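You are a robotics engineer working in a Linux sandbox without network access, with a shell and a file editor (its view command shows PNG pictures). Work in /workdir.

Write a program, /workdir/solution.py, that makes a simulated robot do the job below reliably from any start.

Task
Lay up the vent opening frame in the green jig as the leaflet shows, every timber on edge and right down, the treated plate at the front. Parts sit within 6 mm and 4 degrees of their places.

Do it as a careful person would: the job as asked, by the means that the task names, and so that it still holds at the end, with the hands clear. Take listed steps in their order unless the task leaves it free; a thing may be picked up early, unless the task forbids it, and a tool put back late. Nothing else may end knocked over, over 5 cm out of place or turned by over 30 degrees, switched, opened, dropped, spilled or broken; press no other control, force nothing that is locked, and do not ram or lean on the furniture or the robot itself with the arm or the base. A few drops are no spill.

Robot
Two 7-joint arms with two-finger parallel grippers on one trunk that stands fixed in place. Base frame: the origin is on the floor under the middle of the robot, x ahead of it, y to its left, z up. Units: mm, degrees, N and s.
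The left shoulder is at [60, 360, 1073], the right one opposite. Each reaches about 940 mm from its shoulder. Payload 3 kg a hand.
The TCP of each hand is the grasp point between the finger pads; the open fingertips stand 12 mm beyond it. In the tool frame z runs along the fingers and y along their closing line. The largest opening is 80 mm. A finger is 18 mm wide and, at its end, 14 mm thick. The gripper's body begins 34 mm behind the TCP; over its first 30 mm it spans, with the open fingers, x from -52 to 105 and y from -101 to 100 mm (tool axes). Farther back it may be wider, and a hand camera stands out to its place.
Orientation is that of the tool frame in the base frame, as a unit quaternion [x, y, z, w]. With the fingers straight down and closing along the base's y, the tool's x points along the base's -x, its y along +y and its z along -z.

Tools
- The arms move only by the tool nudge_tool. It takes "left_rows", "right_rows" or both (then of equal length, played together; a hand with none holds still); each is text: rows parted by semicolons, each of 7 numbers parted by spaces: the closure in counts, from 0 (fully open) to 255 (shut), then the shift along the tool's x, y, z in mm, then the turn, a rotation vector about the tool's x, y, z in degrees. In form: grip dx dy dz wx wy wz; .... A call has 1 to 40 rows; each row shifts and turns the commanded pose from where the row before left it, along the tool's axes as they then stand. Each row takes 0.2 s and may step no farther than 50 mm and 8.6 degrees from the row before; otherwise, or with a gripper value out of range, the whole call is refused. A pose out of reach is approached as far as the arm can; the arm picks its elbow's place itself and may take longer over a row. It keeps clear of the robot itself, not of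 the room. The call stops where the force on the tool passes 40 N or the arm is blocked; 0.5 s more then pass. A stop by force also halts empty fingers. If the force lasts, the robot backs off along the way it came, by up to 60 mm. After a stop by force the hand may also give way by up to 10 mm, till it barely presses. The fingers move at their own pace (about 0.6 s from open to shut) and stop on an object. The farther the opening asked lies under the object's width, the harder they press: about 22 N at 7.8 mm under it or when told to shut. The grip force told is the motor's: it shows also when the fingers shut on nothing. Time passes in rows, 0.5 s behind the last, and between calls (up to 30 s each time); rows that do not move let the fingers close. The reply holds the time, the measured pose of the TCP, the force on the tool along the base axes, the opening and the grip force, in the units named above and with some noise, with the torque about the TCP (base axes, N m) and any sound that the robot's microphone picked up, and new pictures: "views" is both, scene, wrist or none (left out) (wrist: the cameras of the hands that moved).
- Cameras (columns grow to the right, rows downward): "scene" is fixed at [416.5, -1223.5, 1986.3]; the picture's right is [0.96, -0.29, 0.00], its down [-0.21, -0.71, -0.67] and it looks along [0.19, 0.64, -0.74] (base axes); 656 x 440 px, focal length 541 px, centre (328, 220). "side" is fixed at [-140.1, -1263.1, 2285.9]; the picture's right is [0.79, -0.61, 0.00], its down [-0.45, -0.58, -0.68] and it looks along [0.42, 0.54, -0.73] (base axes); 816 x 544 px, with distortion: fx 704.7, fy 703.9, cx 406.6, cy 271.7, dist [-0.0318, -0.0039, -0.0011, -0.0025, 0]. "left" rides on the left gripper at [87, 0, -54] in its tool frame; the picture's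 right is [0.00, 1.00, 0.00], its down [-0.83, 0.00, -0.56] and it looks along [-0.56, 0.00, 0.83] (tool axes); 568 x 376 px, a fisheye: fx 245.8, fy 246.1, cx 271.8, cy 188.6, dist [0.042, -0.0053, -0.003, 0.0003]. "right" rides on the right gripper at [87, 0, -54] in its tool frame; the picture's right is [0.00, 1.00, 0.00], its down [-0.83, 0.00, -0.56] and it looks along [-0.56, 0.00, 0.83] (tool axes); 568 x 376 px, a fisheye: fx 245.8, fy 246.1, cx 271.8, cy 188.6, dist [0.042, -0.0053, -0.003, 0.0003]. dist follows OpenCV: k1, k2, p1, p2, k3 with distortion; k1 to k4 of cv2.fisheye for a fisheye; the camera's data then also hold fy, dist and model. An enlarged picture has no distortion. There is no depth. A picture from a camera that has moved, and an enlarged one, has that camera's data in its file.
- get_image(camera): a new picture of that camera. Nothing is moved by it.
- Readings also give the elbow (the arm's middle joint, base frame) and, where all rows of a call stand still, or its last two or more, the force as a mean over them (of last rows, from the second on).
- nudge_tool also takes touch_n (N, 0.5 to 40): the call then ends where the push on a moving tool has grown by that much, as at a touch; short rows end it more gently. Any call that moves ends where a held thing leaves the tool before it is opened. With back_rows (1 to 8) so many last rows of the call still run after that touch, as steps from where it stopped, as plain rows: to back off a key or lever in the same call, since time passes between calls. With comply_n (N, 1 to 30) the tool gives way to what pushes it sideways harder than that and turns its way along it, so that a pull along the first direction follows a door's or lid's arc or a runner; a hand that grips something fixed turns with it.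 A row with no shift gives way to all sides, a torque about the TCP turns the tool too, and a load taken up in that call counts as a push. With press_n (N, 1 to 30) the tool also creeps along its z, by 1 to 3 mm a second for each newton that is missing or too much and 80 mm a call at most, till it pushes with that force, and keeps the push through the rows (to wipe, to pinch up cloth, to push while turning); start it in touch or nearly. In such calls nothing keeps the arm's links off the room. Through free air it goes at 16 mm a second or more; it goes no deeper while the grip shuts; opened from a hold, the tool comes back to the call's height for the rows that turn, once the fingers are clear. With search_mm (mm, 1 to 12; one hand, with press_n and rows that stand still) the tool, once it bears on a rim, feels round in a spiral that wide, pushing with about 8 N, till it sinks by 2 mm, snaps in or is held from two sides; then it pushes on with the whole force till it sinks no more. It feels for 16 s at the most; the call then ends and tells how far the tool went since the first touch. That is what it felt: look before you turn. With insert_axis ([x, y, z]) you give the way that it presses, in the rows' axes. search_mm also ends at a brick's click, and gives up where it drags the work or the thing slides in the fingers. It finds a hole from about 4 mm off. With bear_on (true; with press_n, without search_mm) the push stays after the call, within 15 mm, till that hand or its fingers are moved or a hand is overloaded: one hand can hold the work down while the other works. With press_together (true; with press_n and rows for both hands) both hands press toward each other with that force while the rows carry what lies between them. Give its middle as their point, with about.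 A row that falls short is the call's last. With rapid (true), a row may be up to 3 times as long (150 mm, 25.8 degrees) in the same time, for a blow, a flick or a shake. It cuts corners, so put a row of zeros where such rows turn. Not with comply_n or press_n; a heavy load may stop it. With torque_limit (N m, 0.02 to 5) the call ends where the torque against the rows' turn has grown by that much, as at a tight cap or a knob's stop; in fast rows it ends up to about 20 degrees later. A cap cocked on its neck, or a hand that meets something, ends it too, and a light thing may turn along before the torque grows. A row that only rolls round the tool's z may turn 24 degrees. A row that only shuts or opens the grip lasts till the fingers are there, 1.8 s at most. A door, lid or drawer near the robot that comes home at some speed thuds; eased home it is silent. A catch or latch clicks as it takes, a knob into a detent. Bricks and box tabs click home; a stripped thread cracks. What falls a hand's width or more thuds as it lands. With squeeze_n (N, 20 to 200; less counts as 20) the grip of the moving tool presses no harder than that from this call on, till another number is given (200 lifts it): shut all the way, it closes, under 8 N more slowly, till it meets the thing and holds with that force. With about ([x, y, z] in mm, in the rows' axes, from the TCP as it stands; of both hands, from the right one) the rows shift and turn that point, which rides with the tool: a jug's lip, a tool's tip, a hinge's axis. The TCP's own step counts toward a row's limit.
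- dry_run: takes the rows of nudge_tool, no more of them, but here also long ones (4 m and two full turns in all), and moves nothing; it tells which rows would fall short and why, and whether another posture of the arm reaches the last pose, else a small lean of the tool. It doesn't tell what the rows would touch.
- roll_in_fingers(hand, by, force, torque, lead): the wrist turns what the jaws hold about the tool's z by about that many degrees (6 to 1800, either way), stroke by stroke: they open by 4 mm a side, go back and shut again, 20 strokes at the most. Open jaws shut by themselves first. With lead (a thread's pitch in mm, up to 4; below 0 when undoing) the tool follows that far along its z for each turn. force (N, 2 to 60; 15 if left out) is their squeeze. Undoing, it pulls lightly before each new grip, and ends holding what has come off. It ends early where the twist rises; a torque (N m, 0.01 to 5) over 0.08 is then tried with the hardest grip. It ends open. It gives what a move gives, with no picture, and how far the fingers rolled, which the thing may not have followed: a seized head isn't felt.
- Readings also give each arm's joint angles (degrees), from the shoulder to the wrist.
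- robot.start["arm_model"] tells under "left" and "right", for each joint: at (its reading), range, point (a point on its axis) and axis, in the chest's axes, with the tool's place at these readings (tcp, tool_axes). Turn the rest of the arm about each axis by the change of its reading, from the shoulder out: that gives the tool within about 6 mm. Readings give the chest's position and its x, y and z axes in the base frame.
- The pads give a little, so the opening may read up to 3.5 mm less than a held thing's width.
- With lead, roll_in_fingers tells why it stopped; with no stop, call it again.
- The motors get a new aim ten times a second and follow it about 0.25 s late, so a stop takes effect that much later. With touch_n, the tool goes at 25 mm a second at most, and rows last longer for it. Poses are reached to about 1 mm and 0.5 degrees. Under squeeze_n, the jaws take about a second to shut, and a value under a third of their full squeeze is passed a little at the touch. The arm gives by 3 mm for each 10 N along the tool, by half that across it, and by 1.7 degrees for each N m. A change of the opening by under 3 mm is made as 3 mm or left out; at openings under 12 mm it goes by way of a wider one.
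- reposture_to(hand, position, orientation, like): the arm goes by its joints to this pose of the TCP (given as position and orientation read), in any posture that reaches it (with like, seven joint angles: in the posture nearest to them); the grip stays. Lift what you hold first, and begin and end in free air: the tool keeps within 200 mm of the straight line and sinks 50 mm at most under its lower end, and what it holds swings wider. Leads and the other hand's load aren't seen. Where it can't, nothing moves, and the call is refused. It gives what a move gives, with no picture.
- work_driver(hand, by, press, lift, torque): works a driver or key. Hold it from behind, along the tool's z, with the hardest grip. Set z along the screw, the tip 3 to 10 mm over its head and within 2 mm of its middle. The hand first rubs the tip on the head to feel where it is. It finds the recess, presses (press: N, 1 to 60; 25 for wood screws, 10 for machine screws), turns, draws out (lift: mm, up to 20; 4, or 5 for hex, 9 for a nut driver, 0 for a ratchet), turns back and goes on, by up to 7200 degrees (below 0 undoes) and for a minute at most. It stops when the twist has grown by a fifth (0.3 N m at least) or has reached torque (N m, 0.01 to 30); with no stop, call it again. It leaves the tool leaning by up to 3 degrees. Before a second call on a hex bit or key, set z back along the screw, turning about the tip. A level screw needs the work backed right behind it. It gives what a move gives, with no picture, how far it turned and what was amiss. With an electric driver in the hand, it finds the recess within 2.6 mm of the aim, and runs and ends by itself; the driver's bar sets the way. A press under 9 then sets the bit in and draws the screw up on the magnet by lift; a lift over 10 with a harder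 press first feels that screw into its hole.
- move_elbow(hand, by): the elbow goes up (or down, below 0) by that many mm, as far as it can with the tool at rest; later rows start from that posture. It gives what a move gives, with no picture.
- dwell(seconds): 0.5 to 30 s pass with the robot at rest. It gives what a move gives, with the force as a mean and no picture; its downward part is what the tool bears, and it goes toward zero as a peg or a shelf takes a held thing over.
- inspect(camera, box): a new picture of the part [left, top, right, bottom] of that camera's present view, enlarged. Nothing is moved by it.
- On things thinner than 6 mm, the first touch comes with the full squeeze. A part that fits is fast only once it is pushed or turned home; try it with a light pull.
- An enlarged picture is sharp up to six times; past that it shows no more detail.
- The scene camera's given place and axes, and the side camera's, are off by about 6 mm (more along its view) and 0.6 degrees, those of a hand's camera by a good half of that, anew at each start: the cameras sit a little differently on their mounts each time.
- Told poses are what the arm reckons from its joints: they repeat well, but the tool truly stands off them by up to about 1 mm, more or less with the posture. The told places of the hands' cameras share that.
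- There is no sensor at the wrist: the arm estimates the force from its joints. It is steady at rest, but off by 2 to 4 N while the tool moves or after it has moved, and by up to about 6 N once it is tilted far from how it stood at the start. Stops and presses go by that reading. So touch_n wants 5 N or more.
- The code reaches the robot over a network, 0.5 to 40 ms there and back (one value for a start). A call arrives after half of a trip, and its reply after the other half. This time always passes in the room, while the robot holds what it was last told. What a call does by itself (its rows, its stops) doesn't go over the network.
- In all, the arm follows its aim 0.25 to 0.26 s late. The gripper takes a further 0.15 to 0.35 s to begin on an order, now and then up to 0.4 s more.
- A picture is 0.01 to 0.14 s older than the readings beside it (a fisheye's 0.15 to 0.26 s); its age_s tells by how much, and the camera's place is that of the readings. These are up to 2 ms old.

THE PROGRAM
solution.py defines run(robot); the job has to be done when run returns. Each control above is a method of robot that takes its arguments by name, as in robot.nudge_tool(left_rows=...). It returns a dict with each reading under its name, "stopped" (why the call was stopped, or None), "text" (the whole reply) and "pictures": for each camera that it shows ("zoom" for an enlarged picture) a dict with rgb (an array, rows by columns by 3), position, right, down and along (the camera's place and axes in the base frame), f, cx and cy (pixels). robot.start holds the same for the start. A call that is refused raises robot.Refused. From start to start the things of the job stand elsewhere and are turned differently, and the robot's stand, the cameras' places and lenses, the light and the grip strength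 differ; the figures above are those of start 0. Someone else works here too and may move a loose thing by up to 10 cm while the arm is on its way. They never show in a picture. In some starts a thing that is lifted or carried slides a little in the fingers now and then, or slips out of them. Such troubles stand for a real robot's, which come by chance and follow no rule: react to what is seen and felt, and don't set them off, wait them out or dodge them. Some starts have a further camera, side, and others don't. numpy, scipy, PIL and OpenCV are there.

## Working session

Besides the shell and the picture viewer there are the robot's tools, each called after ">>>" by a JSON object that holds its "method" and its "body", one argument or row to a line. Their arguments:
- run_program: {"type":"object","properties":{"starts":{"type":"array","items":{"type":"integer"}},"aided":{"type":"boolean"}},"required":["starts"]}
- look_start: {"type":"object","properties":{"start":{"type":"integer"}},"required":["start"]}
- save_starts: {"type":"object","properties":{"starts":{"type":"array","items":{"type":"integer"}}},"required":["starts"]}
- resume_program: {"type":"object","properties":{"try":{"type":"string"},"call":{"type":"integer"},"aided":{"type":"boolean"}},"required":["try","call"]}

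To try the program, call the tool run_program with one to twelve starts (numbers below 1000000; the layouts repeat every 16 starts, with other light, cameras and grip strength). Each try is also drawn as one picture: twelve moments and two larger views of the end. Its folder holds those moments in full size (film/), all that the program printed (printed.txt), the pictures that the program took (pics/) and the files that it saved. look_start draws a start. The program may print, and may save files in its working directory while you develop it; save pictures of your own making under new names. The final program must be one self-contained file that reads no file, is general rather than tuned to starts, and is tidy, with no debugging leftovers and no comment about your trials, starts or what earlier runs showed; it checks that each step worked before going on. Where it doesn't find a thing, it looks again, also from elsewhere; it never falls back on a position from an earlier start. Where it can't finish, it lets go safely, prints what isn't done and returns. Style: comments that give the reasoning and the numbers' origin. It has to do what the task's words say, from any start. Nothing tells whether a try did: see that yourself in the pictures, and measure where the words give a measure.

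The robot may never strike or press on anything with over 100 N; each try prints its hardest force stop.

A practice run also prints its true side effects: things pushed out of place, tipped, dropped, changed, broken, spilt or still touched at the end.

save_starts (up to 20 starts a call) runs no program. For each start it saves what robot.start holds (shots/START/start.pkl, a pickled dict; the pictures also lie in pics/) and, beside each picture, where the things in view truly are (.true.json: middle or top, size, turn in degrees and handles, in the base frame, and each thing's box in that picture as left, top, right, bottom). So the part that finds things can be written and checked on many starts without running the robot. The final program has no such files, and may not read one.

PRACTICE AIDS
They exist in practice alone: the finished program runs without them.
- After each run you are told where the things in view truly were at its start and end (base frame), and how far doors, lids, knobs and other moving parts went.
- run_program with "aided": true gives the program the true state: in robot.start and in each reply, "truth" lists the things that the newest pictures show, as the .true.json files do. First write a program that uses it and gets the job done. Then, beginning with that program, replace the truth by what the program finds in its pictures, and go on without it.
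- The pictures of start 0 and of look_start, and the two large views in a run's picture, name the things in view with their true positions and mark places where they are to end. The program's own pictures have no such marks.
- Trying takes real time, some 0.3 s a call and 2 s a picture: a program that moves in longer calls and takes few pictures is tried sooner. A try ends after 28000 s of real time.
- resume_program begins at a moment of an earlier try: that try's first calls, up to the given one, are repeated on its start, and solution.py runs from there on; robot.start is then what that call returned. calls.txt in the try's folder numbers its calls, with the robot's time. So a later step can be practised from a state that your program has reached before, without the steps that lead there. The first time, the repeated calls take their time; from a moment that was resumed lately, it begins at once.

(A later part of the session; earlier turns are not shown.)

```bash
cd /workdir; cat src/e_arm.py src/f_plan.py
```

```text
# ---------------------------------------------------------------- the arms

class Mishap(Exception):
    """Things aren't as they were thought to be around this place: look there again."""

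    def __init__(self, why, place):
        super().__init__(why)
        self.place = np.array(place, float)


class Stuck(Exception):
    """There is no way to go on."""


@functools.lru_cache(None)
def hand_parts(opening):
    """The hand in the tool's frame; its underside was measured by touch."""
    tips = [Box(Pose((0, side * (opening / 2 + 7), -11)), (9.5, 7, 11 + TIP)) for side in (-1, 1)]
    backs = [Box(Pose((0, side * (opening / 2 + 13), -12), turn(X, side * 12)), (10.5, 7, 23))
             for side in (-1, 1)]
    return tips + backs + [Box.spanning(-22, 22, -101, 101, -70, -34),      # body
                           Box.spanning(-52, 0, -101, 101, -70, -42),       # its cable socket
                           Box.spanning(72, 106, -35, 35, -70, -45),        # camera
                           Box.spanning(-60, 120, -105, 105, -150, -70),
                           Box.spanning(-110, 110, -110, 110, -270, -150)]  # wrist


def hand_boxes(tool, opening):
    return [box.at(tool @ box.pose) for box in hand_parts(opening)]


def hand_room(tools, opening, solids):
    """For each pose of the tool, how far each part of the hand stays from the solids."""
    p, R, half = stacked(hand_parts(opening))
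    places, axes = np.array([tool.p for tool in tools]), np.array([tool.R for tool in tools])
    parts = ((p @ axes.transpose(0, 2, 1) + places[:, None]).reshape(-1, 3),
             (axes[:, None] @ R).reshape(-1, 3, 3), np.tile(half, (len(tools), 1)))
    return clearance(parts, stacked(solids)).min(1).reshape(len(tools), -1)


class Arm:
    """One arm. Its poses are in the jig's frame, as this arm's own camera has found it."""

    def __init__(self, robot, name):
        self.robot, self.name = robot, name
        self.side = 1 if name == "left" else -1
        self.frame, self.error = Pose(), np.zeros(6)
        self.read(robot.start)
        self.aim = self.told    # the commanded pose, which the rows move on from
        self.opening = 80.0
        self.held = None        # the timber in the fingers, in the tool's frame

    def read(self, reply):
        axes = Rotation.from_quat(reply[self.name + "_orientation"]).as_matrix()
        self.told = Pose(reply[self.name + "_position"], axes)
        self.width = reply[self.name + "_gripper_width"]
        self.force = np.array(reply[self.name + "_wrist_force"])
        self.joints = np.array(reply[self.name + "_joint angles"])

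    @property
    def pose(self):
        return self.frame.inv() @ self.told

    @property
    def shoulder(self):
        return self.frame.local(SHOULDER[self.name])

    def twist(self, R):
        """The hand's turn about the vertical, counted the way in which the wrist has room."""
        M = R @ DOWN
        angle = np.degrees(np.arctan2(M[1, 0] - M[0, 1], M[0, 0] + M[1, 1]))
        return (135 - self.side * angle) % 360 - 135

    def reaches(self, pose):
        way = pose.p - WRIST_BACK * pose.R[:, 2] - self.shoulder
        x, y, z = way @ pose.R
        last = -self.side * np.degrees(np.arctan2(way[1], way[0])) - self.twist(pose.R)
        return (WRIST_NEAR < np.hypot(z, np.hypot(x, y) - WRIST_SIDE) < WRIST_REACH
                and LAST_JOINT[0] < last < LAST_JOINT[1])

    def between(self, one, other, part):
        """The pose part of the way from one to the other, never through the wrist's dead end."""
        swing = self.side * (self.twist(one.R) - self.twist(other.R))
        rest = turn_of(one.R.T @ turn(Z, -swing) @ other.R)
        return Pose(one.p + part * (other.p - one.p), turn(Z, part * swing) @ one.R @ turn(rest, part))

    def rows(self, poses, step, spin):
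        """Rows through the poses, of step mm and spin degrees at most, easing in and out."""
        path = [self.aim] + [self.frame @ pose for pose in poses]
        marks = np.cumsum([0] + [
            max(np.linalg.norm(b.p - a.p) / step, 1e-3,
                2 * np.linalg.norm(turn_of(a.R.T @ self.between(a, b, 0.5).R)) / spin)
            for a, b in zip(path, path[1:])])
        count = int(np.ceil(marks[-1])) + 2 * (marks[-1] > 0.3)
        speeds = np.minimum(np.minimum(np.arange(count), np.arange(count)[::-1]) + 1, 3)
        rows, last = [], path[0]
        for mark in np.cumsum(speeds) / speeds.sum() * marks[-1]:
            k = min(np.searchsorted(marks, mark), len(poses))
            pose = self.between(path[k - 1], path[k], (mark - marks[k - 1]) / (marks[k] - marks[k - 1]))
            change, last = last.inv() @ pose, pose
            rows.append([*change.p, *turn_of(change.R)])
        return rows

    def words(self, rows):
        closure = round(255 * (1 - self.opening / 80))
        text = "; ".join(f"{closure} " + " ".join(f"{v:.4f}" for v in row) for row in rows)
        return {self.name + "_rows": text}

    def play(self, rows, **options):
        """Runs the rows and tells whether they were stopped."""
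        for i in range(0, len(rows), 40):
            reply = self.robot.nudge_tool(**self.words(rows[i:i + 40]), **options)
            self.read(reply)
            for row in rows[i:i + 40]:
                self.aim = self.aim.nudged(row)
            off = self.aim.inv() @ self.told
            twisted = np.linalg.norm(turn_of(off.R))
            # A stop, or a row out of reach, ends the call and leaves the aim about at the tool.
            stopped = reply["stopped"] or "out of reach" in reply["text"]
            if stopped or "press_n" in options or np.linalg.norm(off.p) > 8 or twisted > 4:
                self.aim = Pose(self.told.p, self.told.R if twisted > 1 else self.aim.R)
            if self.held and (self.width < 2 * self.held_half - 6 or "left the tool" in (reply["stopped"] or "")):
                place, self.held = (self.pose @ self.held.pose).p, None
                raise Mishap("a timber slipped from the fingers", place)
            if stopped:
                return True
        return False

    def move(self, *poses, step=40.0, spin=7.5):
        """Goes through free air."""
        if self.play(self.rows(poses, step, spin)):
            raise Mishap("the arm was held up", self.pose.p)
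        # A pose is met within 0.5 mm, so what stays over several moves is a slip of the aim.
        off = self.aim.inv() @ self.told
        self.aim = self.aim.nudged([*(0.5 * off.p), *(0.25 * turn_of(off.R))])

    def feel(self, *poses, force, step=5.0, spin=2.0):
        """Goes slowly and tells whether a push of this force has stopped it."""
        return self.play(self.rows(poses, step, spin), touch_n=force)

    def grip(self, opening):
        """Sets the fingers, and waits out their 0.75 s of delay and 0.6 s of travel."""
        if opening != self.opening:
            self.opening = opening
            self.play([np.zeros(6)] * 6)

    def drawn_in(self, pose):
        """The pose, moved toward the shoulder as far as it takes to come within reach."""
        inward = unit((self.shoulder - pose.p) * (1, 1, 0))
        return next(filter(self.reaches, (pose.shifted(d * inward) for d in range(0, 400, 10))), pose)

    def travel(self, pose, height):
        """Takes the empty hand to the pose, by way of this height."""
        here = self.pose
        if np.linalg.norm((here.p - pose.p)[:2]) < 15 and abs(turn_of(here.R.T @ pose.R)).max() < 5:
            return self.move(pose)
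        # A hand that leans far hangs lower than its fingers.
        height += max(p.p[2] - TIP - min(box.heights()[0] for box in hand_boxes(p, 80)) for p in (here, pose))
        up, over = (p.shifted(Z * max(height - p.p[2], 0)) for p in (here, pose))
        if here.p[2] < height:
            self.move(self.drawn_in(up))
        self.move(*(self.drawn_in(self.between(up, over, part)) for part in np.linspace(0.1, 1, 10)))
        if pose.p[2] < height:
            self.move(pose)

    def wound_up(self):
        """Near the shoulder, joints 1 and 3 line up and may wind against each other."""
        return abs(self.joints[[0, 2, 4]]).max() > 95

    def unwind(self):
        """Goes to the parking place by the joints, into a posture with room to all sides."""
        self.read(self.robot.reposture_to(hand=self.name, position=list(PARKING[self.name]),
                                          orientation=[0, 1, 0, 0], like=POSTURE))
        self.aim = self.told

    def picture(self, box=WIDE, frame=None):
        # Pictures are up to 0.26 s old, so the arm must have stood for that long.
        self.play([np.zeros(6)] * 2)
        reply = self.robot.inspect(camera=self.name, box=box)
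        return View(reply["pictures"]["zoom"], self.told.p, self.width,
                    frame or self.frame, self.error)

    def look(self, eye, points, height, weights=None):
        """A view of the points from the eye, or from as near to it as the arm reaches."""
        options, here = [], self.twist(self.pose.R)
        inward = unit((self.shoulder - eye) * (1, 1, 0))
        for pull, twist, lean in itertools.product(
                range(0, 400, 20), range(-30, 181, 30), range(-30, 31, 15)):
            R = turn(Z, -self.side * twist) @ DOWN @ turn(Y, lean)
            pose = Pose(eye + pull * inward - R @ MOUNT.p, R)
            if self.reaches(pose):
                u, v, w = (pose @ MOUNT).local(points).T
                # The wide picture, less its lower part, where the fingers are.
                shown = (abs(u) < 0.97 * w) & (v > -1.25 * w) & (v < 0.35 * w)
                cost = pull + 0.2 * (abs(twist - here) + abs(lean))
                options.append((cost - 400 * np.average(shown, weights=weights), pose))
        if not options:
            raise Stuck(f"the {self.name} hand can't look at {np.round(eye)}")
        self.travel(min(options, key=lambda option: option[0])[1], height)
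        return self.picture()

    def scan(self, eyes, points, height):
        """A view from each eye, turned toward those points that have been seen least so far."""
        views, seen = [], np.zeros(len(points))
        for eye in eyes:
            views.append(self.look(np.array(eye, float), points, height, 0.3 ** seen))
            seen += views[-1].shows(points)
        return views

    def take(self, timber):
        """Shuts the fingers on the timber. They centre it and square it up."""
        seat = self.pose.inv() @ timber.pose
        across = abs(seat.R[1]).argmax()
        self.grip(0.0)
        if abs(self.width - 2 * timber.half[across]) > 5:
            raise Mishap("the fingers didn't find the timber's sides", timber.pose.p)
        normal = seat.R[:, across] * np.sign(seat.R[1, across])
        square = turn(unit(np.cross(normal, Y)), np.degrees(np.arccos(min(normal[1], 1.0))))
        self.held = timber.at(Pose(square @ seat.p * (1, 0, 1), square @ seat.R))
        self.held_half = timber.half[across]

    def check_hold(self, pushed=False):
        """Looks how the held timber sits in the fingers; tells by how many degrees it swung."""
        if self.held.kind == "cripple":
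            return 0.0          # too short to swing, and for its edges to tell
        now, score = in_fingers(self.held, self.picture(CLOSE, self.told), pushed)
        swing = turn_of(now.pose.R @ self.held.pose.R.T)[1]
        # A true fit scores 0.3 and more, and errs by up to 1.5 mm and 1 degree.
        if score < 0.25 or (abs(swing) < 1.2 and np.linalg.norm(now.pose.p - self.held.pose.p) < 2):
            return 0.0
        self.held = now
        return swing

    def holding(self, pose):
        """The tool's pose that puts the held timber at this pose."""
        return pose @ self.held.pose.inv()

    def carried(self):
        return self.held.at(self.pose @ self.held.pose)

    def let_go(self, opening):
        timber, self.held = self.carried(), None
        self.grip(opening)
        return timber


# ---------------------------------------------------------------- planning

DIP = 12.0                      # how deep an end is set in before it is pushed home
SHORT = 27.0                    # room for an open finger between a timber and its neighbour
HEADROOM = 24.0                 # under a carried timber, which may slide in the fingers


class Slot:
    """A timber's place in the jig, and the way into it.

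    The end that points toward goes in first, at the height entry, where the timber first
    meets something; it is then aside by so many mm from the wall that it comes to lie beside.
    """

    def __init__(self, step, kind, x, y, toward, beside, entry, aside):
        self.step, self.kind, self.toward, self.beside = step, kind, toward, beside
        self.entry, self.aside = entry, aside
        self.box = Box.timber(kind, Pose((x, y, HIGH / 2), np.array([toward, np.cross(Z, toward), Z]).T))
        self.shaft = Box(self.box.pose.shifted(HIGH * Z), self.box.half + (0, 0, HIGH - 5))
        # Leading by two dips keeps the other end a dip clear. A cripple's far end is free.
        self.tilt = 0.0 if kind == "cripple" else np.degrees(2 * DIP / LENGTH[kind])
        self.home = toward if kind == "cripple" else beside     # the way in which it can slide

    def posed(self, flip, roll, height, along=0.0, across=0.0, tilt=0.0):
        """The timber on its way in. It rolls toward the robot where the arm is too short."""
        foot = self.box.pose.p * (1, 1, 0)
        pose = self.box.pose @ Pose(R=turn(Z, flip))
        pose = pose.turned(Y, -roll, foot - X * THICK / 2)
        pose = pose.turned(np.cross(Z, self.toward), tilt, foot + self.toward * self.box.half[0] + Z * DIP)
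        return pose.shifted(Z * height + along * self.toward + across * self.beside)

    def holds(self, timber):
        """Whether the timber sits here: within 6 mm and 4 degrees, less what the eye may err."""
        seat = self.box.pose.inv() @ timber.pose
        return (timber.kind == self.kind and np.linalg.norm(seat.p) < 5
                and abs(np.diag(seat.R)).min() > np.cos(np.radians(3))
                and timber.heights()[1] < HIGH + 4)

    def lacks(self, timber):
        """How far the timber has yet to slide to be home; 0 if that wouldn't bring it here."""
        way = self.box.pose.p - timber.pose.p
        short = way @ self.home
        aligned = abs(np.diag(self.box.pose.R.T @ timber.pose.R)).min() > np.cos(np.radians(15))
        near = 0 < short < 60 and np.linalg.norm(way - short * self.home) < 7
        return short if timber.kind == self.kind and aligned and near else 0


# In the leaflet's order. The places follow from the jig, with 1 mm of play at every joint.
SLOTS = [Slot(1, "sole plate", -162, 0, Y, -X, RIM, 0),
         Slot(2, "top plate", 162, 0, -Y, X, RIM, 3),
         Slot(3, "king stud", 0, -222, -X, -Y, HIGH, 3),
         Slot(3, "king stud", 0, 222, -X, Y, HIGH, 3),
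         Slot(4, "header", 123, 0, -Y, X, HIGH, 4),
         Slot(5, "header", 84, 0, -Y, X, HIGH, 4),
         Slot(6, "jack stud", -39, 183, -X, Y, HIGH, 4),
         Slot(6, "jack stud", -39, -183, -X, -Y, HIGH, 4),
         Slot(7, "cripple", -107, 144, -X, Y, HIGH, 4),
         Slot(7, "cripple", -107, -144, -X, -Y, HIGH, 4),
         Slot(8, "cripple", -107, 0, -X, 0 * Y, HIGH, 0),
         Slot(9, "sill", -52, 0, -Y, -X, HIGH, 4)]
FRAME = [slot.box for slot in SLOTS]

Grasp = collections.namedtuple("Grasp", "cost tool opening")   # the tool in the timber's frame


class Carry(collections.namedtuple("Carry", "cost arm timber grasp goal slot flip roll short",
                                   defaults=(None, 0, 0, 0))):
    """A timber is lifted, and taken to above its slot or to a free spot."""

    def contact(self):
        return self.timber.pose @ self.grasp.tool

    def end(self):
        return self.goal.p

    def room(self):
        last = self.slot.posed(self.flip, self.roll, 0) if self.slot else self.goal
        return (lift(self.timber) + hand_boxes(self.contact(), self.grasp.opening)
                + hand_boxes(last @ self.grasp.tool, self.grasp.opening))


def upright(timber):
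    """The pose of the same timber, its axes relabelled so that z doesn't point down."""
    return timber.pose @ Pose(R=turn(X, 180 * (timber.pose.R[2, 2] < 0)))


def face_up(timber):
    """In the timber's frame, axes whose z stands on the face to grip it from, and its size in them.

    That is its top edge, but a cripple fits the jaws however it lies.
    """
    axis = abs(timber.pose.R[2]).argmax() if timber.kind == "cripple" else 2
    axes = np.roll(np.eye(3), axis - 2, 0) @ turn(X, 180 * (timber.pose.R[2, axis] < 0))
    return Pose(R=axes), abs(axes.T) @ timber.half


def lift(timber):
    """The room that it takes to lift the timber."""
    return [timber.shifted(height * Z) for height in (12, 40, 80)]


def grasps(arm, timber, solids):
    """The grasps by which the arm can lift the timber, cheapest first.

    A deep grip from straight above the middle is best. Leaning the hand and gripping off the
    middle gain reach.
    """
    face, half = face_up(timber)
    up = (timber.pose @ face).R[:, 2]
    if up[2] < 0.55 or gaps(lift(timber), solids).min() < -4:
        return []
    found = []
    for across in np.flatnonzero(half[:2] < 38):
        width, length = 2 * half[across], 2 * half[1 - across]
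        # The pads hold about 0.12 N m against swinging.
        offsets = [u for u in (0, -10, 10, -20, 20, -28, 28)
                   if abs(u) * LENGTH[timber.kind] * WEIGHT < 90 and abs(u) < length / 2 - 12]
        options = []
        for spin, lean, depth, offset in itertools.product(
                (0, 180), range(-30, 31, 5), (18, 12, 8, 4), offsets):
            tool = (face @ Pose(R=turn(Z, 90 * (1 - across) + spin))
                    @ Pose((offset, 0, half[2] - depth), DOWN @ turn(Y, lean)))
            pose = timber.pose @ tool
            if pose.R[2, 2] < -0.6 and arm.reaches(pose) and arm.reaches(pose.shifted(70 * Z)):
                cost = 0.4 * abs(lean) + abs(18 - depth) + 4 * max(12 - depth, 0) + 0.6 * abs(offset)
                options.append((cost + 0.1 * (width - THICK), tool, pose, pose.shifted(35 * up)))
        for play in (14, 9, 6):
            if not options:
                break
            opening = min(width + play, 80)
            costs, tools, poses, before = zip(*options)
            room = np.minimum(hand_room(poses, opening, solids), hand_room(before, opening, solids))
            # The fingers' backs may ease a neighbour aside by a little, but their tips must fit.
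            free = (room > (0.5, 0.5, -3, -3, 3, 3, 3, 3, 3)).all(1)
            free &= hand_room(poses, opening, [timber])[:, 4:].min(1) > 3
            found += [Grasp(costs[i] + 0.5 * (14 - play) + 3 * max(4 - room[i, 2:4].min(), 0),
                            tools[i], opening) for i in np.flatnonzero(free)]
            options = list(itertools.compress(options, ~free))
    return sorted(found, key=lambda grasp: grasp.cost)


def release_height(tool, solids, opening):
    """How far above this pose the hand must stay, as its fingers don't fit between timbers."""
    free = hand_room([tool.shifted(h * Z) for h in range(45)], opening, solids).min(1) > 2
    return free.argmax() if free.any() else np.inf


def effort(arm, timber, grasp, goal):
    """The cost of a grasp, and of carrying and turning the timber with it."""
    first, last = (arm.twist((pose @ grasp.tool).R) for pose in (timber.pose, goal))
    return (grasp.cost + 0.1 * abs(first - last) + 0.02 * abs(first)
            + 0.1 * np.linalg.norm(goal.p - timber.pose.p) + 0.03 * np.linalg.norm(goal.p - arm.shoulder))


def into_slot(arm, timber, options, slot, solids):
    """The plans that take the timber straight to the slot, if that is free.

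    Where a neighbour leaves no room for a finger, the timber is stood a finger's width short
    of its place, to be pushed home. Where there is no room for that either, its neighbours
    guide it down the last bit.
    """
    if gaps([slot.shaft], solids).min() < -4:
        return
    slides = gaps([slot.shaft.shifted(-SHORT * slot.home)], solids).min() > -4
    for grasp, flip in itertools.product(options, (0, 180)):
        opening = min(round(timber.at(Pose()).extent(grasp.tool.R[:, 1])) + 10, 80)
        for short, roll in itertools.product((0, SHORT)[:1 + slides],
                                             (0, 3, 6, 9, 12) if slot.toward[1] else (0,)):
            above, rest = (slot.posed(flip, roll, *place).shifted(-short * slot.home) for place in
                           ((HIGH + HEADROOM + 5, -4, -slot.aside, slot.tilt), (0,)))
            if arm.reaches(above @ grasp.tool) and arm.reaches(rest @ grasp.tool):
                drop = release_height(rest @ grasp.tool, solids, opening)
                if drop < (1 if slides else 30):
                    cost = effort(arm, timber, grasp, above) + 1.5 * roll + 0.5 * drop + 0.7 * short
                    yield Carry(cost, arm, timber, grasp, above, slot, flip, roll, short)
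                    break


def free_spots(timber, solids, area, helper):
    """Where the timber could be put down, each with a price; the nearer the helper arm the less.

    They lie on the bench beside the jig. If that is full, the vent block serves as a shelf.
    """
    face, half = face_up(timber)
    (x0, y0), (x1, y1) = area
    headings = (0, -15, 15, -30, 30, 90)
    places = [((x, y, BENCH), heading) for x in np.arange(x0, x1, 20) for y in np.arange(y0, y1, 15)
              for heading in headings if abs(y) > BOARD[1] + 30] + [((16, 0, RIM), 90)]
    spots = [timber.at(Pose(foot + half[2] * Z, turn(Z, heading)) @ face.inv()) for foot, heading in places]
    things = [solid for solid in solids if solid is not TABLE]
    room = np.concatenate([gaps(spots[i:i + 500], things).min(1) for i in range(0, len(spots), 500)])
    room[-1] = gaps(spots[-1:], [solid for solid in solids if solid not in FIXED]).min()
    # Within 740 mm of its shoulder, an arm takes a timber from straight above.
    middles = np.array([spot.pose.p for spot in spots])
    prices = 2 * np.maximum(np.linalg.norm((middles - helper.shoulder)[:, :2], axis=1) - 740, 0)
    prices += 2 * np.maximum(35 - room, 0)
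    prices[-1] += 150
    order = np.argsort(prices + 0.1 * np.linalg.norm(middles - timber.pose.p, axis=1))
    return [(prices[i], spots[i]) for i in order if room[i] > 14]


def onto_spots(arm, timber, options, spots, solids):
    """The plans that put the timber down on one of the spots."""
    for (price, spot), grasp, flip in itertools.product(spots, options[:12], (0, 180)):
        goal = spot.pose.turned(Z, flip, spot.pose.p)
        down = goal @ grasp.tool
        if (arm.reaches(down) and arm.reaches(down.shifted(130 * Z))
                and hand_room([down], grasp.opening, solids).min() > 4):
            yield Carry(price + effort(arm, timber, grasp, goal), arm, timber, grasp, goal)


def route(arm, timber, tool, goal, solids):
    """The timber's poses from where it is to above the goal, as low as is safe.

    It turns before it travels if it can: across the rows it has the most to rest on. To
    swing clear of the leaflet it may first have to be drawn toward the robot.
    """
    def raised(pose, level):
        return pose.shifted(Z * max(level - timber.at(pose).heights()[0], 0))

    def clear(one, other):
        tools = [arm.between(one @ tool, other @ tool, part) for part in np.linspace(0, 1, 25)]
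        sagging = [timber.at((t @ tool.inv()).shifted((9 - HEADROOM) * Z)) for t in tools]
        return (all(map(arm.reaches, tools)) and gaps(sagging, solids).min() > 8
                and hand_room(tools, width, solids).min() > 8)

    width = round(timber.at(Pose()).extent(tool.R[:, 1]))
    lowest = max(timber.heights()[0] + HEADROOM, BENCH + 2 * HEADROOM)
    levels = {round(max(solid.heights()[1] + HEADROOM, lowest)) for solid in solids}
    for level, pull, part in sorted(itertools.product(levels, (0, 70, 140), (0, 0.5, 1)),
                                    key=lambda way: way[0] + 0.8 * way[1] + way[2]):
        start, end = raised(timber.pose, level), raised(goal, level)
        back = start.shifted(-pull * X)
        middle = raised(Pose([*(back.p + part * (end.p - back.p))[:2], 0], end.R), level)
        if clear(back, middle) and clear(middle, end) and (not pull or clear(start, back)):
            return start, back, middle, end
    return None
```

```bash
cd /workdir; cat src/f_strokes.py; cat tmp/m_rec.py
```

```text
# ---------------------------------------------------------------- strokes of the shut fingers

class Stroke(collections.namedtuple("Stroke", "cost arm timber path sweep press later",
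                                    defaults=(None, ()))):
    """The fingers go down to the path's first pose, feel for the timber at its second, and go on.

    The sweep shows the timber on its way. With press, they keep pushing down with so many N.
    Later is the room for the move that this one prepares.
    """

    def contact(self):
        return self.path[1]

    def end(self):
        return self.sweep[-1].pose.p

    def room(self):
        return [*self.sweep, *self.later] + [box for pose in self.path for box in hand_boxes(pose, 0)]


def first_free(arm, timber, options, solids):
    """Of (cost, path), those for which the arm has reach and room, cheapest first."""
    for cost, path in sorted(options, key=lambda option: option[0]):
        ends = [pose.shifted(height * Z) for pose in (path[0], path[-1]) for height in (30, 70)]
        if (all(map(arm.reaches, path + ends)) and hand_room(path + ends, 0, solids).min() > 2
                and hand_room(path[:1], 0, [timber]).min() > 2):
            yield cost, path


def tip_at(frame, points, lean, slant, spin, edge):
    """The tool's poses that bring the front (edge 1) or back (-1) of its tips to the points.

    The hand leans toward the frame's x by lean, and toward its y by slant.
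    """
    R = turn(Y, lean) @ turn(X, -slant) @ DOWN
    tip = R @ (-9 * edge, -14 * np.sign(-slant), TIP)
    return [frame @ Pose(point - tip, R @ turn(Z, spin)) for point in points]


class Section:
    """A fallen timber, seen along the edge over which it is to be tipped up.

    In the frame of that edge, x points outward, away from the timber, and z up. The timber
    has a roll of 0 when it lies flat, and of 90 when it stands.
    """

    def __init__(self, timber, side):
        R = timber.pose.R
        axis = int(timber.kind == "cripple" and abs(R[2, 1]) < abs(R[2, 0]))
        along, through, inward = R[:, axis], R[:, 1 - axis] * np.sign(R[2, 1 - axis]), side * R[:, 2]
        self.timber, self.reach, self.depth = timber, timber.half[axis], 2 * timber.half[1 - axis]
        out, up = unit(np.cross(along, Z)), unit(Z - along * along[2])
        out *= -np.sign(out @ inward)
        self.frame = Pose(timber.pose.p - (HIGH * inward + self.depth * through) / 2,
                          np.array([out, np.cross(up, out), up]).T)
        self.roll = np.degrees(np.arcsin(inward @ up))

    def rolled(self, roll, wall=np.inf):
        """The flat timber's frame at this roll. Against a wall, its edge slides inward."""
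        return Pose(X * min(wall - self.depth * np.sin(np.radians(roll)), 0), turn(Y, roll))

    def sweep(self, wall=np.inf):
        flat = (self.frame @ self.rolled(self.roll)).inv() @ self.timber.pose
        return [self.timber.at((self.frame @ self.rolled(roll, wall) @ flat).shifted(3 * Z))
                for roll in np.linspace(self.roll, 90, 5)[1:]]

    def leeway(self, x, z, way, solids):
        """How far the middle of this line along the timber can go, till both its halves are borne."""
        ys, steps = np.linspace(-1, 1, 41) * (self.reach - 3), np.arange(-4, 45, 2)
        points = lattice([x], ys, [z])[:, None] + steps[:, None] * way
        met = (distances(self.frame.apply(points.reshape(-1, 3)), solids) < 0).reshape(len(ys), -1)
        free = np.where(met.any(1), steps[met.argmax(1)] - 1, 200)
        # It comes to rest on the pair of points that leaves its middle the least way.
        (one, other), (first, second) = np.meshgrid(ys[:18], ys[-18:]), np.meshgrid(free[:18], free[-18:])
        return max(((first * other - second * one) / (other - one)).min(), 0)

    def places(self, most):
        """Where along the timber the fingers may work, and how they may slant, with the cost."""
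        return [(0.12 * abs(y) + 0.6 * abs(slant), y * Y, slant)
                for y in np.linspace(-most, most, 9) * (self.reach - 20) for slant in (0, -12, 12, -24, 24)]

    def rakes(self, sink):
        """The tips press on the upper face by its outer edge, and draw that down and outward.

        They follow the edge's arc, a little inside it so as to bear on it, till the timber
        falls onto its edge at a roll of 67 degrees. Pressing with three times its weight
        takes 1.2 mm a newton. It comes up between the gripper's body and the camera.
        An edge that doesn't rest on anything first sinks by so much.
        """
        press = 1.2 * WEIGHT * LENGTH[self.timber.kind]
        touch = self.rolled(self.roll + 0.8 * sink).apply((-10, 0, self.depth))
        arc = [turn(Y, angle) @ Z * (self.depth - inside) for angle, inside in
               ((9, 2.6 + 0.7 * press), (33, 6.4 + 0.3 * press), (64, 7.4))]
        points = np.array([touch + (14 + sink) * Z, touch, touch - press * Z,
                           *(point for point in arc if point[0] > touch[0] + 2),
                           (self.depth + 5, 0, arc[-1][2] + 3)]) - sink * Z
        return [(cost, tip_at(self.frame, points + aside, 8, slant, 0, -1))
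                for cost, aside, slant in self.places(0.6)]

    def levers(self, wall):
        """The tips take the inner side up along its arc.

        They get under its corner if that is high enough. Otherwise they lift it by friction,
        bearing on the side by 3 mm, or by 5 where it lies flat.
        """
        steps = [(part, self.rolled(self.roll + part * (85 - self.roll), wall)) for part in np.linspace(0, 1, 8)]
        bear = 3 if self.roll > 20 else 5
        side = [pose.apply((bear * (1 - 0.4 * part) - HIGH, 0, self.depth - 14 + min(12 * part, 4)))
                for part, pose in steps]
        under = [pose.apply((1 - HIGH, 0, 1)) + (3.5, 0, 3 * part - 10) for part, pose in steps]
        options = []
        for extra, arc, lead in ((12, side, bear), (0, under, 1.5))[:1 + (self.roll > 25)]:
            points = np.array([arc[0] - (lead + 5) * X, arc[0] - lead * X, *arc, arc[-1] + (-3, 0, 15)])
            options += [(extra + cost + 0.4 * abs(lean - 10),
                         tip_at(self.frame, points + aside, -lean, slant, spin, 1))
                        for cost, aside, slant in self.places(0.95)
                        for lean in (4, 10, 20, 30) for spin in (0, 180)]
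        return options


def tippings(arm, timber, solids):
    """The strokes that stand a fallen timber up; the less sure, the more they cost.

    A rake wants free room on the outer side, and something there to land on. A lever wants a
    wall on that side, unless the timber is already a third of the way up.
    """
    for section in (Section(timber, side) for side in (-1, 1)):
        if not -10 < section.roll < 84:
            continue
        x, _, z = section.rolled(section.roll).apply((0, 0, section.depth - CHAMFER))
        gap = section.leeway(x, max(z - 5, 12), X, solids)
        ways = []
        if section.roll < 50:
            sink, land = (section.leeway(x, 0, -Z, solids) for x in (-2, section.depth - 8))
            squeeze = max(-gaps(section.sweep(), solids).min() - 3, 0)
            doubt = min(2 * sink, 60) + min(1.5 * abs(land - sink), 50) + 3 * squeeze + 20 * (squeeze > 0)
            ways.append((doubt, section.rakes(min(sink, 16)), section.sweep()))
        if gap < 5 or section.roll > 22:
            squeeze = max(-gaps(section.sweep(x + gap), solids).min() - 4, 0)
            doubt = 10 * (section.roll < 20) + (gap >= 5) * max(70 - 1.5 * section.roll, 0) + 4 * squeeze
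            ways.append((doubt, section.levers(x + gap), section.sweep(x + gap)))
        for doubt, options, sweep in ways:
            for cost, path in itertools.islice(first_free(arm, timber, options, solids), 4):
                yield Stroke(doubt + cost, arm, timber, path, sweep)


def pushes(arm, timber, way, travel, solids):
    """The strokes that push a standing timber so far from behind, as low as the hand can."""
    face = timber.half[abs(way @ timber.pose.R).argmax()]
    frame = Pose(np.append(timber.pose.p[:2], timber.heights()[0]) - way * face,
                 np.array([way, np.cross(Z, way), Z]).T)
    options = [(height + 3 * lean + abs(aside),
                tip_at(frame, lattice((-7, 0, travel), [aside], [height]), -lean, 0, spin, 1))
               for height in range(20, 70, 4) for lean in (0, 8, 16) for aside in (0, 6, -6) for spin in (0, 180)]
    for cost, path in itertools.islice(first_free(arm, timber, options, solids), 1):
        yield Stroke(cost / 4, arm, timber, path, [timber.shifted(travel * way)])


def drags(arm, timber, way, travel, solids):
    """The strokes that drag a timber so far by pressing on its upper face.

    The tips hold on wood with a friction of 1.0, and wood on the bench with 0.43.
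    """
    axis = abs(timber.pose.R[2]).argmax()
    up = timber.pose.R[:, axis] * np.sign(timber.pose.R[2, axis])
    lengthwise = abs(way @ timber.pose.R[:, 0]) > 0.7
    options = []
    for part, heading, lean in itertools.product((0, -0.5, 0.5, -0.85, 0.85)[:1 + 4 * lengthwise],
                                                 (0, 90, 180, 270), (0, -15, 15, -30, 30)):
        top = timber.pose.apply(X * part * (timber.half[0] - 20)) + up * timber.half[axis]
        frame = Pose(top, turn(Z, timber.pose.heading() + heading))
        points = np.array([14 * Z, 0 * Z, travel * way]) @ frame.R
        options.append((20 * abs(part) + 0.5 * abs(lean), tip_at(frame, points, lean, 0, 0, np.sign(lean))))
    for cost, path in itertools.islice(first_free(arm, timber, options, solids), 1):
        yield Stroke(cost, arm, timber, path, [timber.shifted(travel * way)],
                     4 + 1.5 * WEIGHT * LENGTH[timber.kind])


def shifts(timber, solids):
    """The ways, along and across the timber, and the distances by which it is free to slide."""
    for heading in (0, 90, 180, 270):
        way = turn(Z, timber.pose.heading() + heading) @ X
        if heading % 180 == 0:      # with one end propped up, it slides up over its prop
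            way = max(way, timber.pose.R[:, 0] * np.sign(way @ timber.pose.R[:, 0]), key=lambda v: v[2])
        travels = np.arange(4, 170, 4)
        blocked = gaps([timber.shifted(travel * way + 4 * Z) for travel in travels], solids).min(1) < -1
        most = travels[blocked.argmax()] - 2 if blocked.any() else 160
        for travel in {min(travel, most) for travel in (20, 45, 80, 160)}:
            if travel > 4:
                yield way, travel
# recovery from saved slip states in the mock
from mock import *
from m_cls import cls
import traceback
def describe(m,slot=None):
    if isinstance(m,Carry): return f"{m.arm.name[0]}{m.timber.kind[:2]}{'' if m.slot else '>%.0f,%.0f'%tuple(m.goal.p[:2])}"
    k='home' if slot else 'drag' if m.press else 'push' if len(m.path)==3 else 'lever' if len(m.path)>9 else 'rake'
    return f"{m.arm.name[0]}{m.timber.kind[:2]}:{k}{m.cost:.0f}"
def recover(x,seed=0,film=None,limit=14,plan_only=False):
    T0,L=layout(x['s']); W=World(unpack(x['T']),L,np.random.default_rng(seed)); job=attach(W)
    m=np.array([t.pose.p[:2] for t in T0]); job.area=np.array([m.min(0)+(20,0),m.max(0)]); out=[]
    if plan_only: return W,job
    nm=job.next_move
    def next_move():
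        mv=nm()
        if not mv[0]: return mv
        out.append(describe(*mv))
        if film is not None: film.append(picture(W.truth(),L,mv[0].timber.pose.p[:2]*(0.5,1),span=650,size=300,label=f"{x.get('k','')} {out[-1]}",extra=hand_boxes(mv[0].contact(),0 if isinstance(mv[0],Stroke) else 50)[:2]))
        return mv
    job.next_move=next_move
    had=sum(any(t.kind==sl.kind and sl.holds(t) for t in unpack(x['before'])) for sl in SLOTS); ok=False
    for i in range(limit):
        T=W.truth()
        if min(t.pose.p[2] for t in T)<-100: out.append('FLOOR'); break
        loose=[t for t in T if not any(sl.holds(t) for sl in SLOTS)]
        if sum(correct(W))>had and all(t.tilt()<2 and t.pose.p[2]<30 for t in loose) or not job.open_slots(): ok=sum(correct(W))>had or all(correct(W)); break
        if sum(correct(W))>had+1 and all(t.tilt()<2 and t.pose.p[2]<30 for t in loose): ok=True; break
        try: job.advance()
        except Mishap as e:
            out.append('!'+str(e).split()[-1]); job.withdraw()
            try: job.find_missing(e.place)
            except Stuck as e: out.append('LOST'); break
        except Stuck as e: out.append('STUCK '+str(e)); break
        except Exception: out.append(traceback.format_exc()[-400:]); break
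    if film is not None: film.append(picture(W.truth(),L,unpack(x['T'])[x['who']].pose.p[:2]*(0.5,1),span=650,size=300,label='end'))
    return ok,out,W
def load(names=('slips0','slips1','slips2','slips3')):
    import os
    S=[x for n in names if os.path.exists(n+'.pkl') for x in pickle.load(open(n+'.pkl','rb'))]
    for k,x in enumerate(S): x['k']=k
    return S
if __name__=='__main__':
    S=load(); film=[] if sys.argv[1]=='film' else None
    for k in map(int,sys.argv[2:]):
        x=S[k]; t0=time.time(); ok,out,W=recover(x,k,film,limit=22); t=unpack(x['T'])[x['who']]
        print(k,'ok' if ok else 'FAIL',f'{time.time()-t0:.0f}s',t.kind[:3],cls(t),'|',' '.join(out),W.events or '','LEAF' if W.leaf else '',flush=True)
    if film: tiles(film[:20],cols=5)
```

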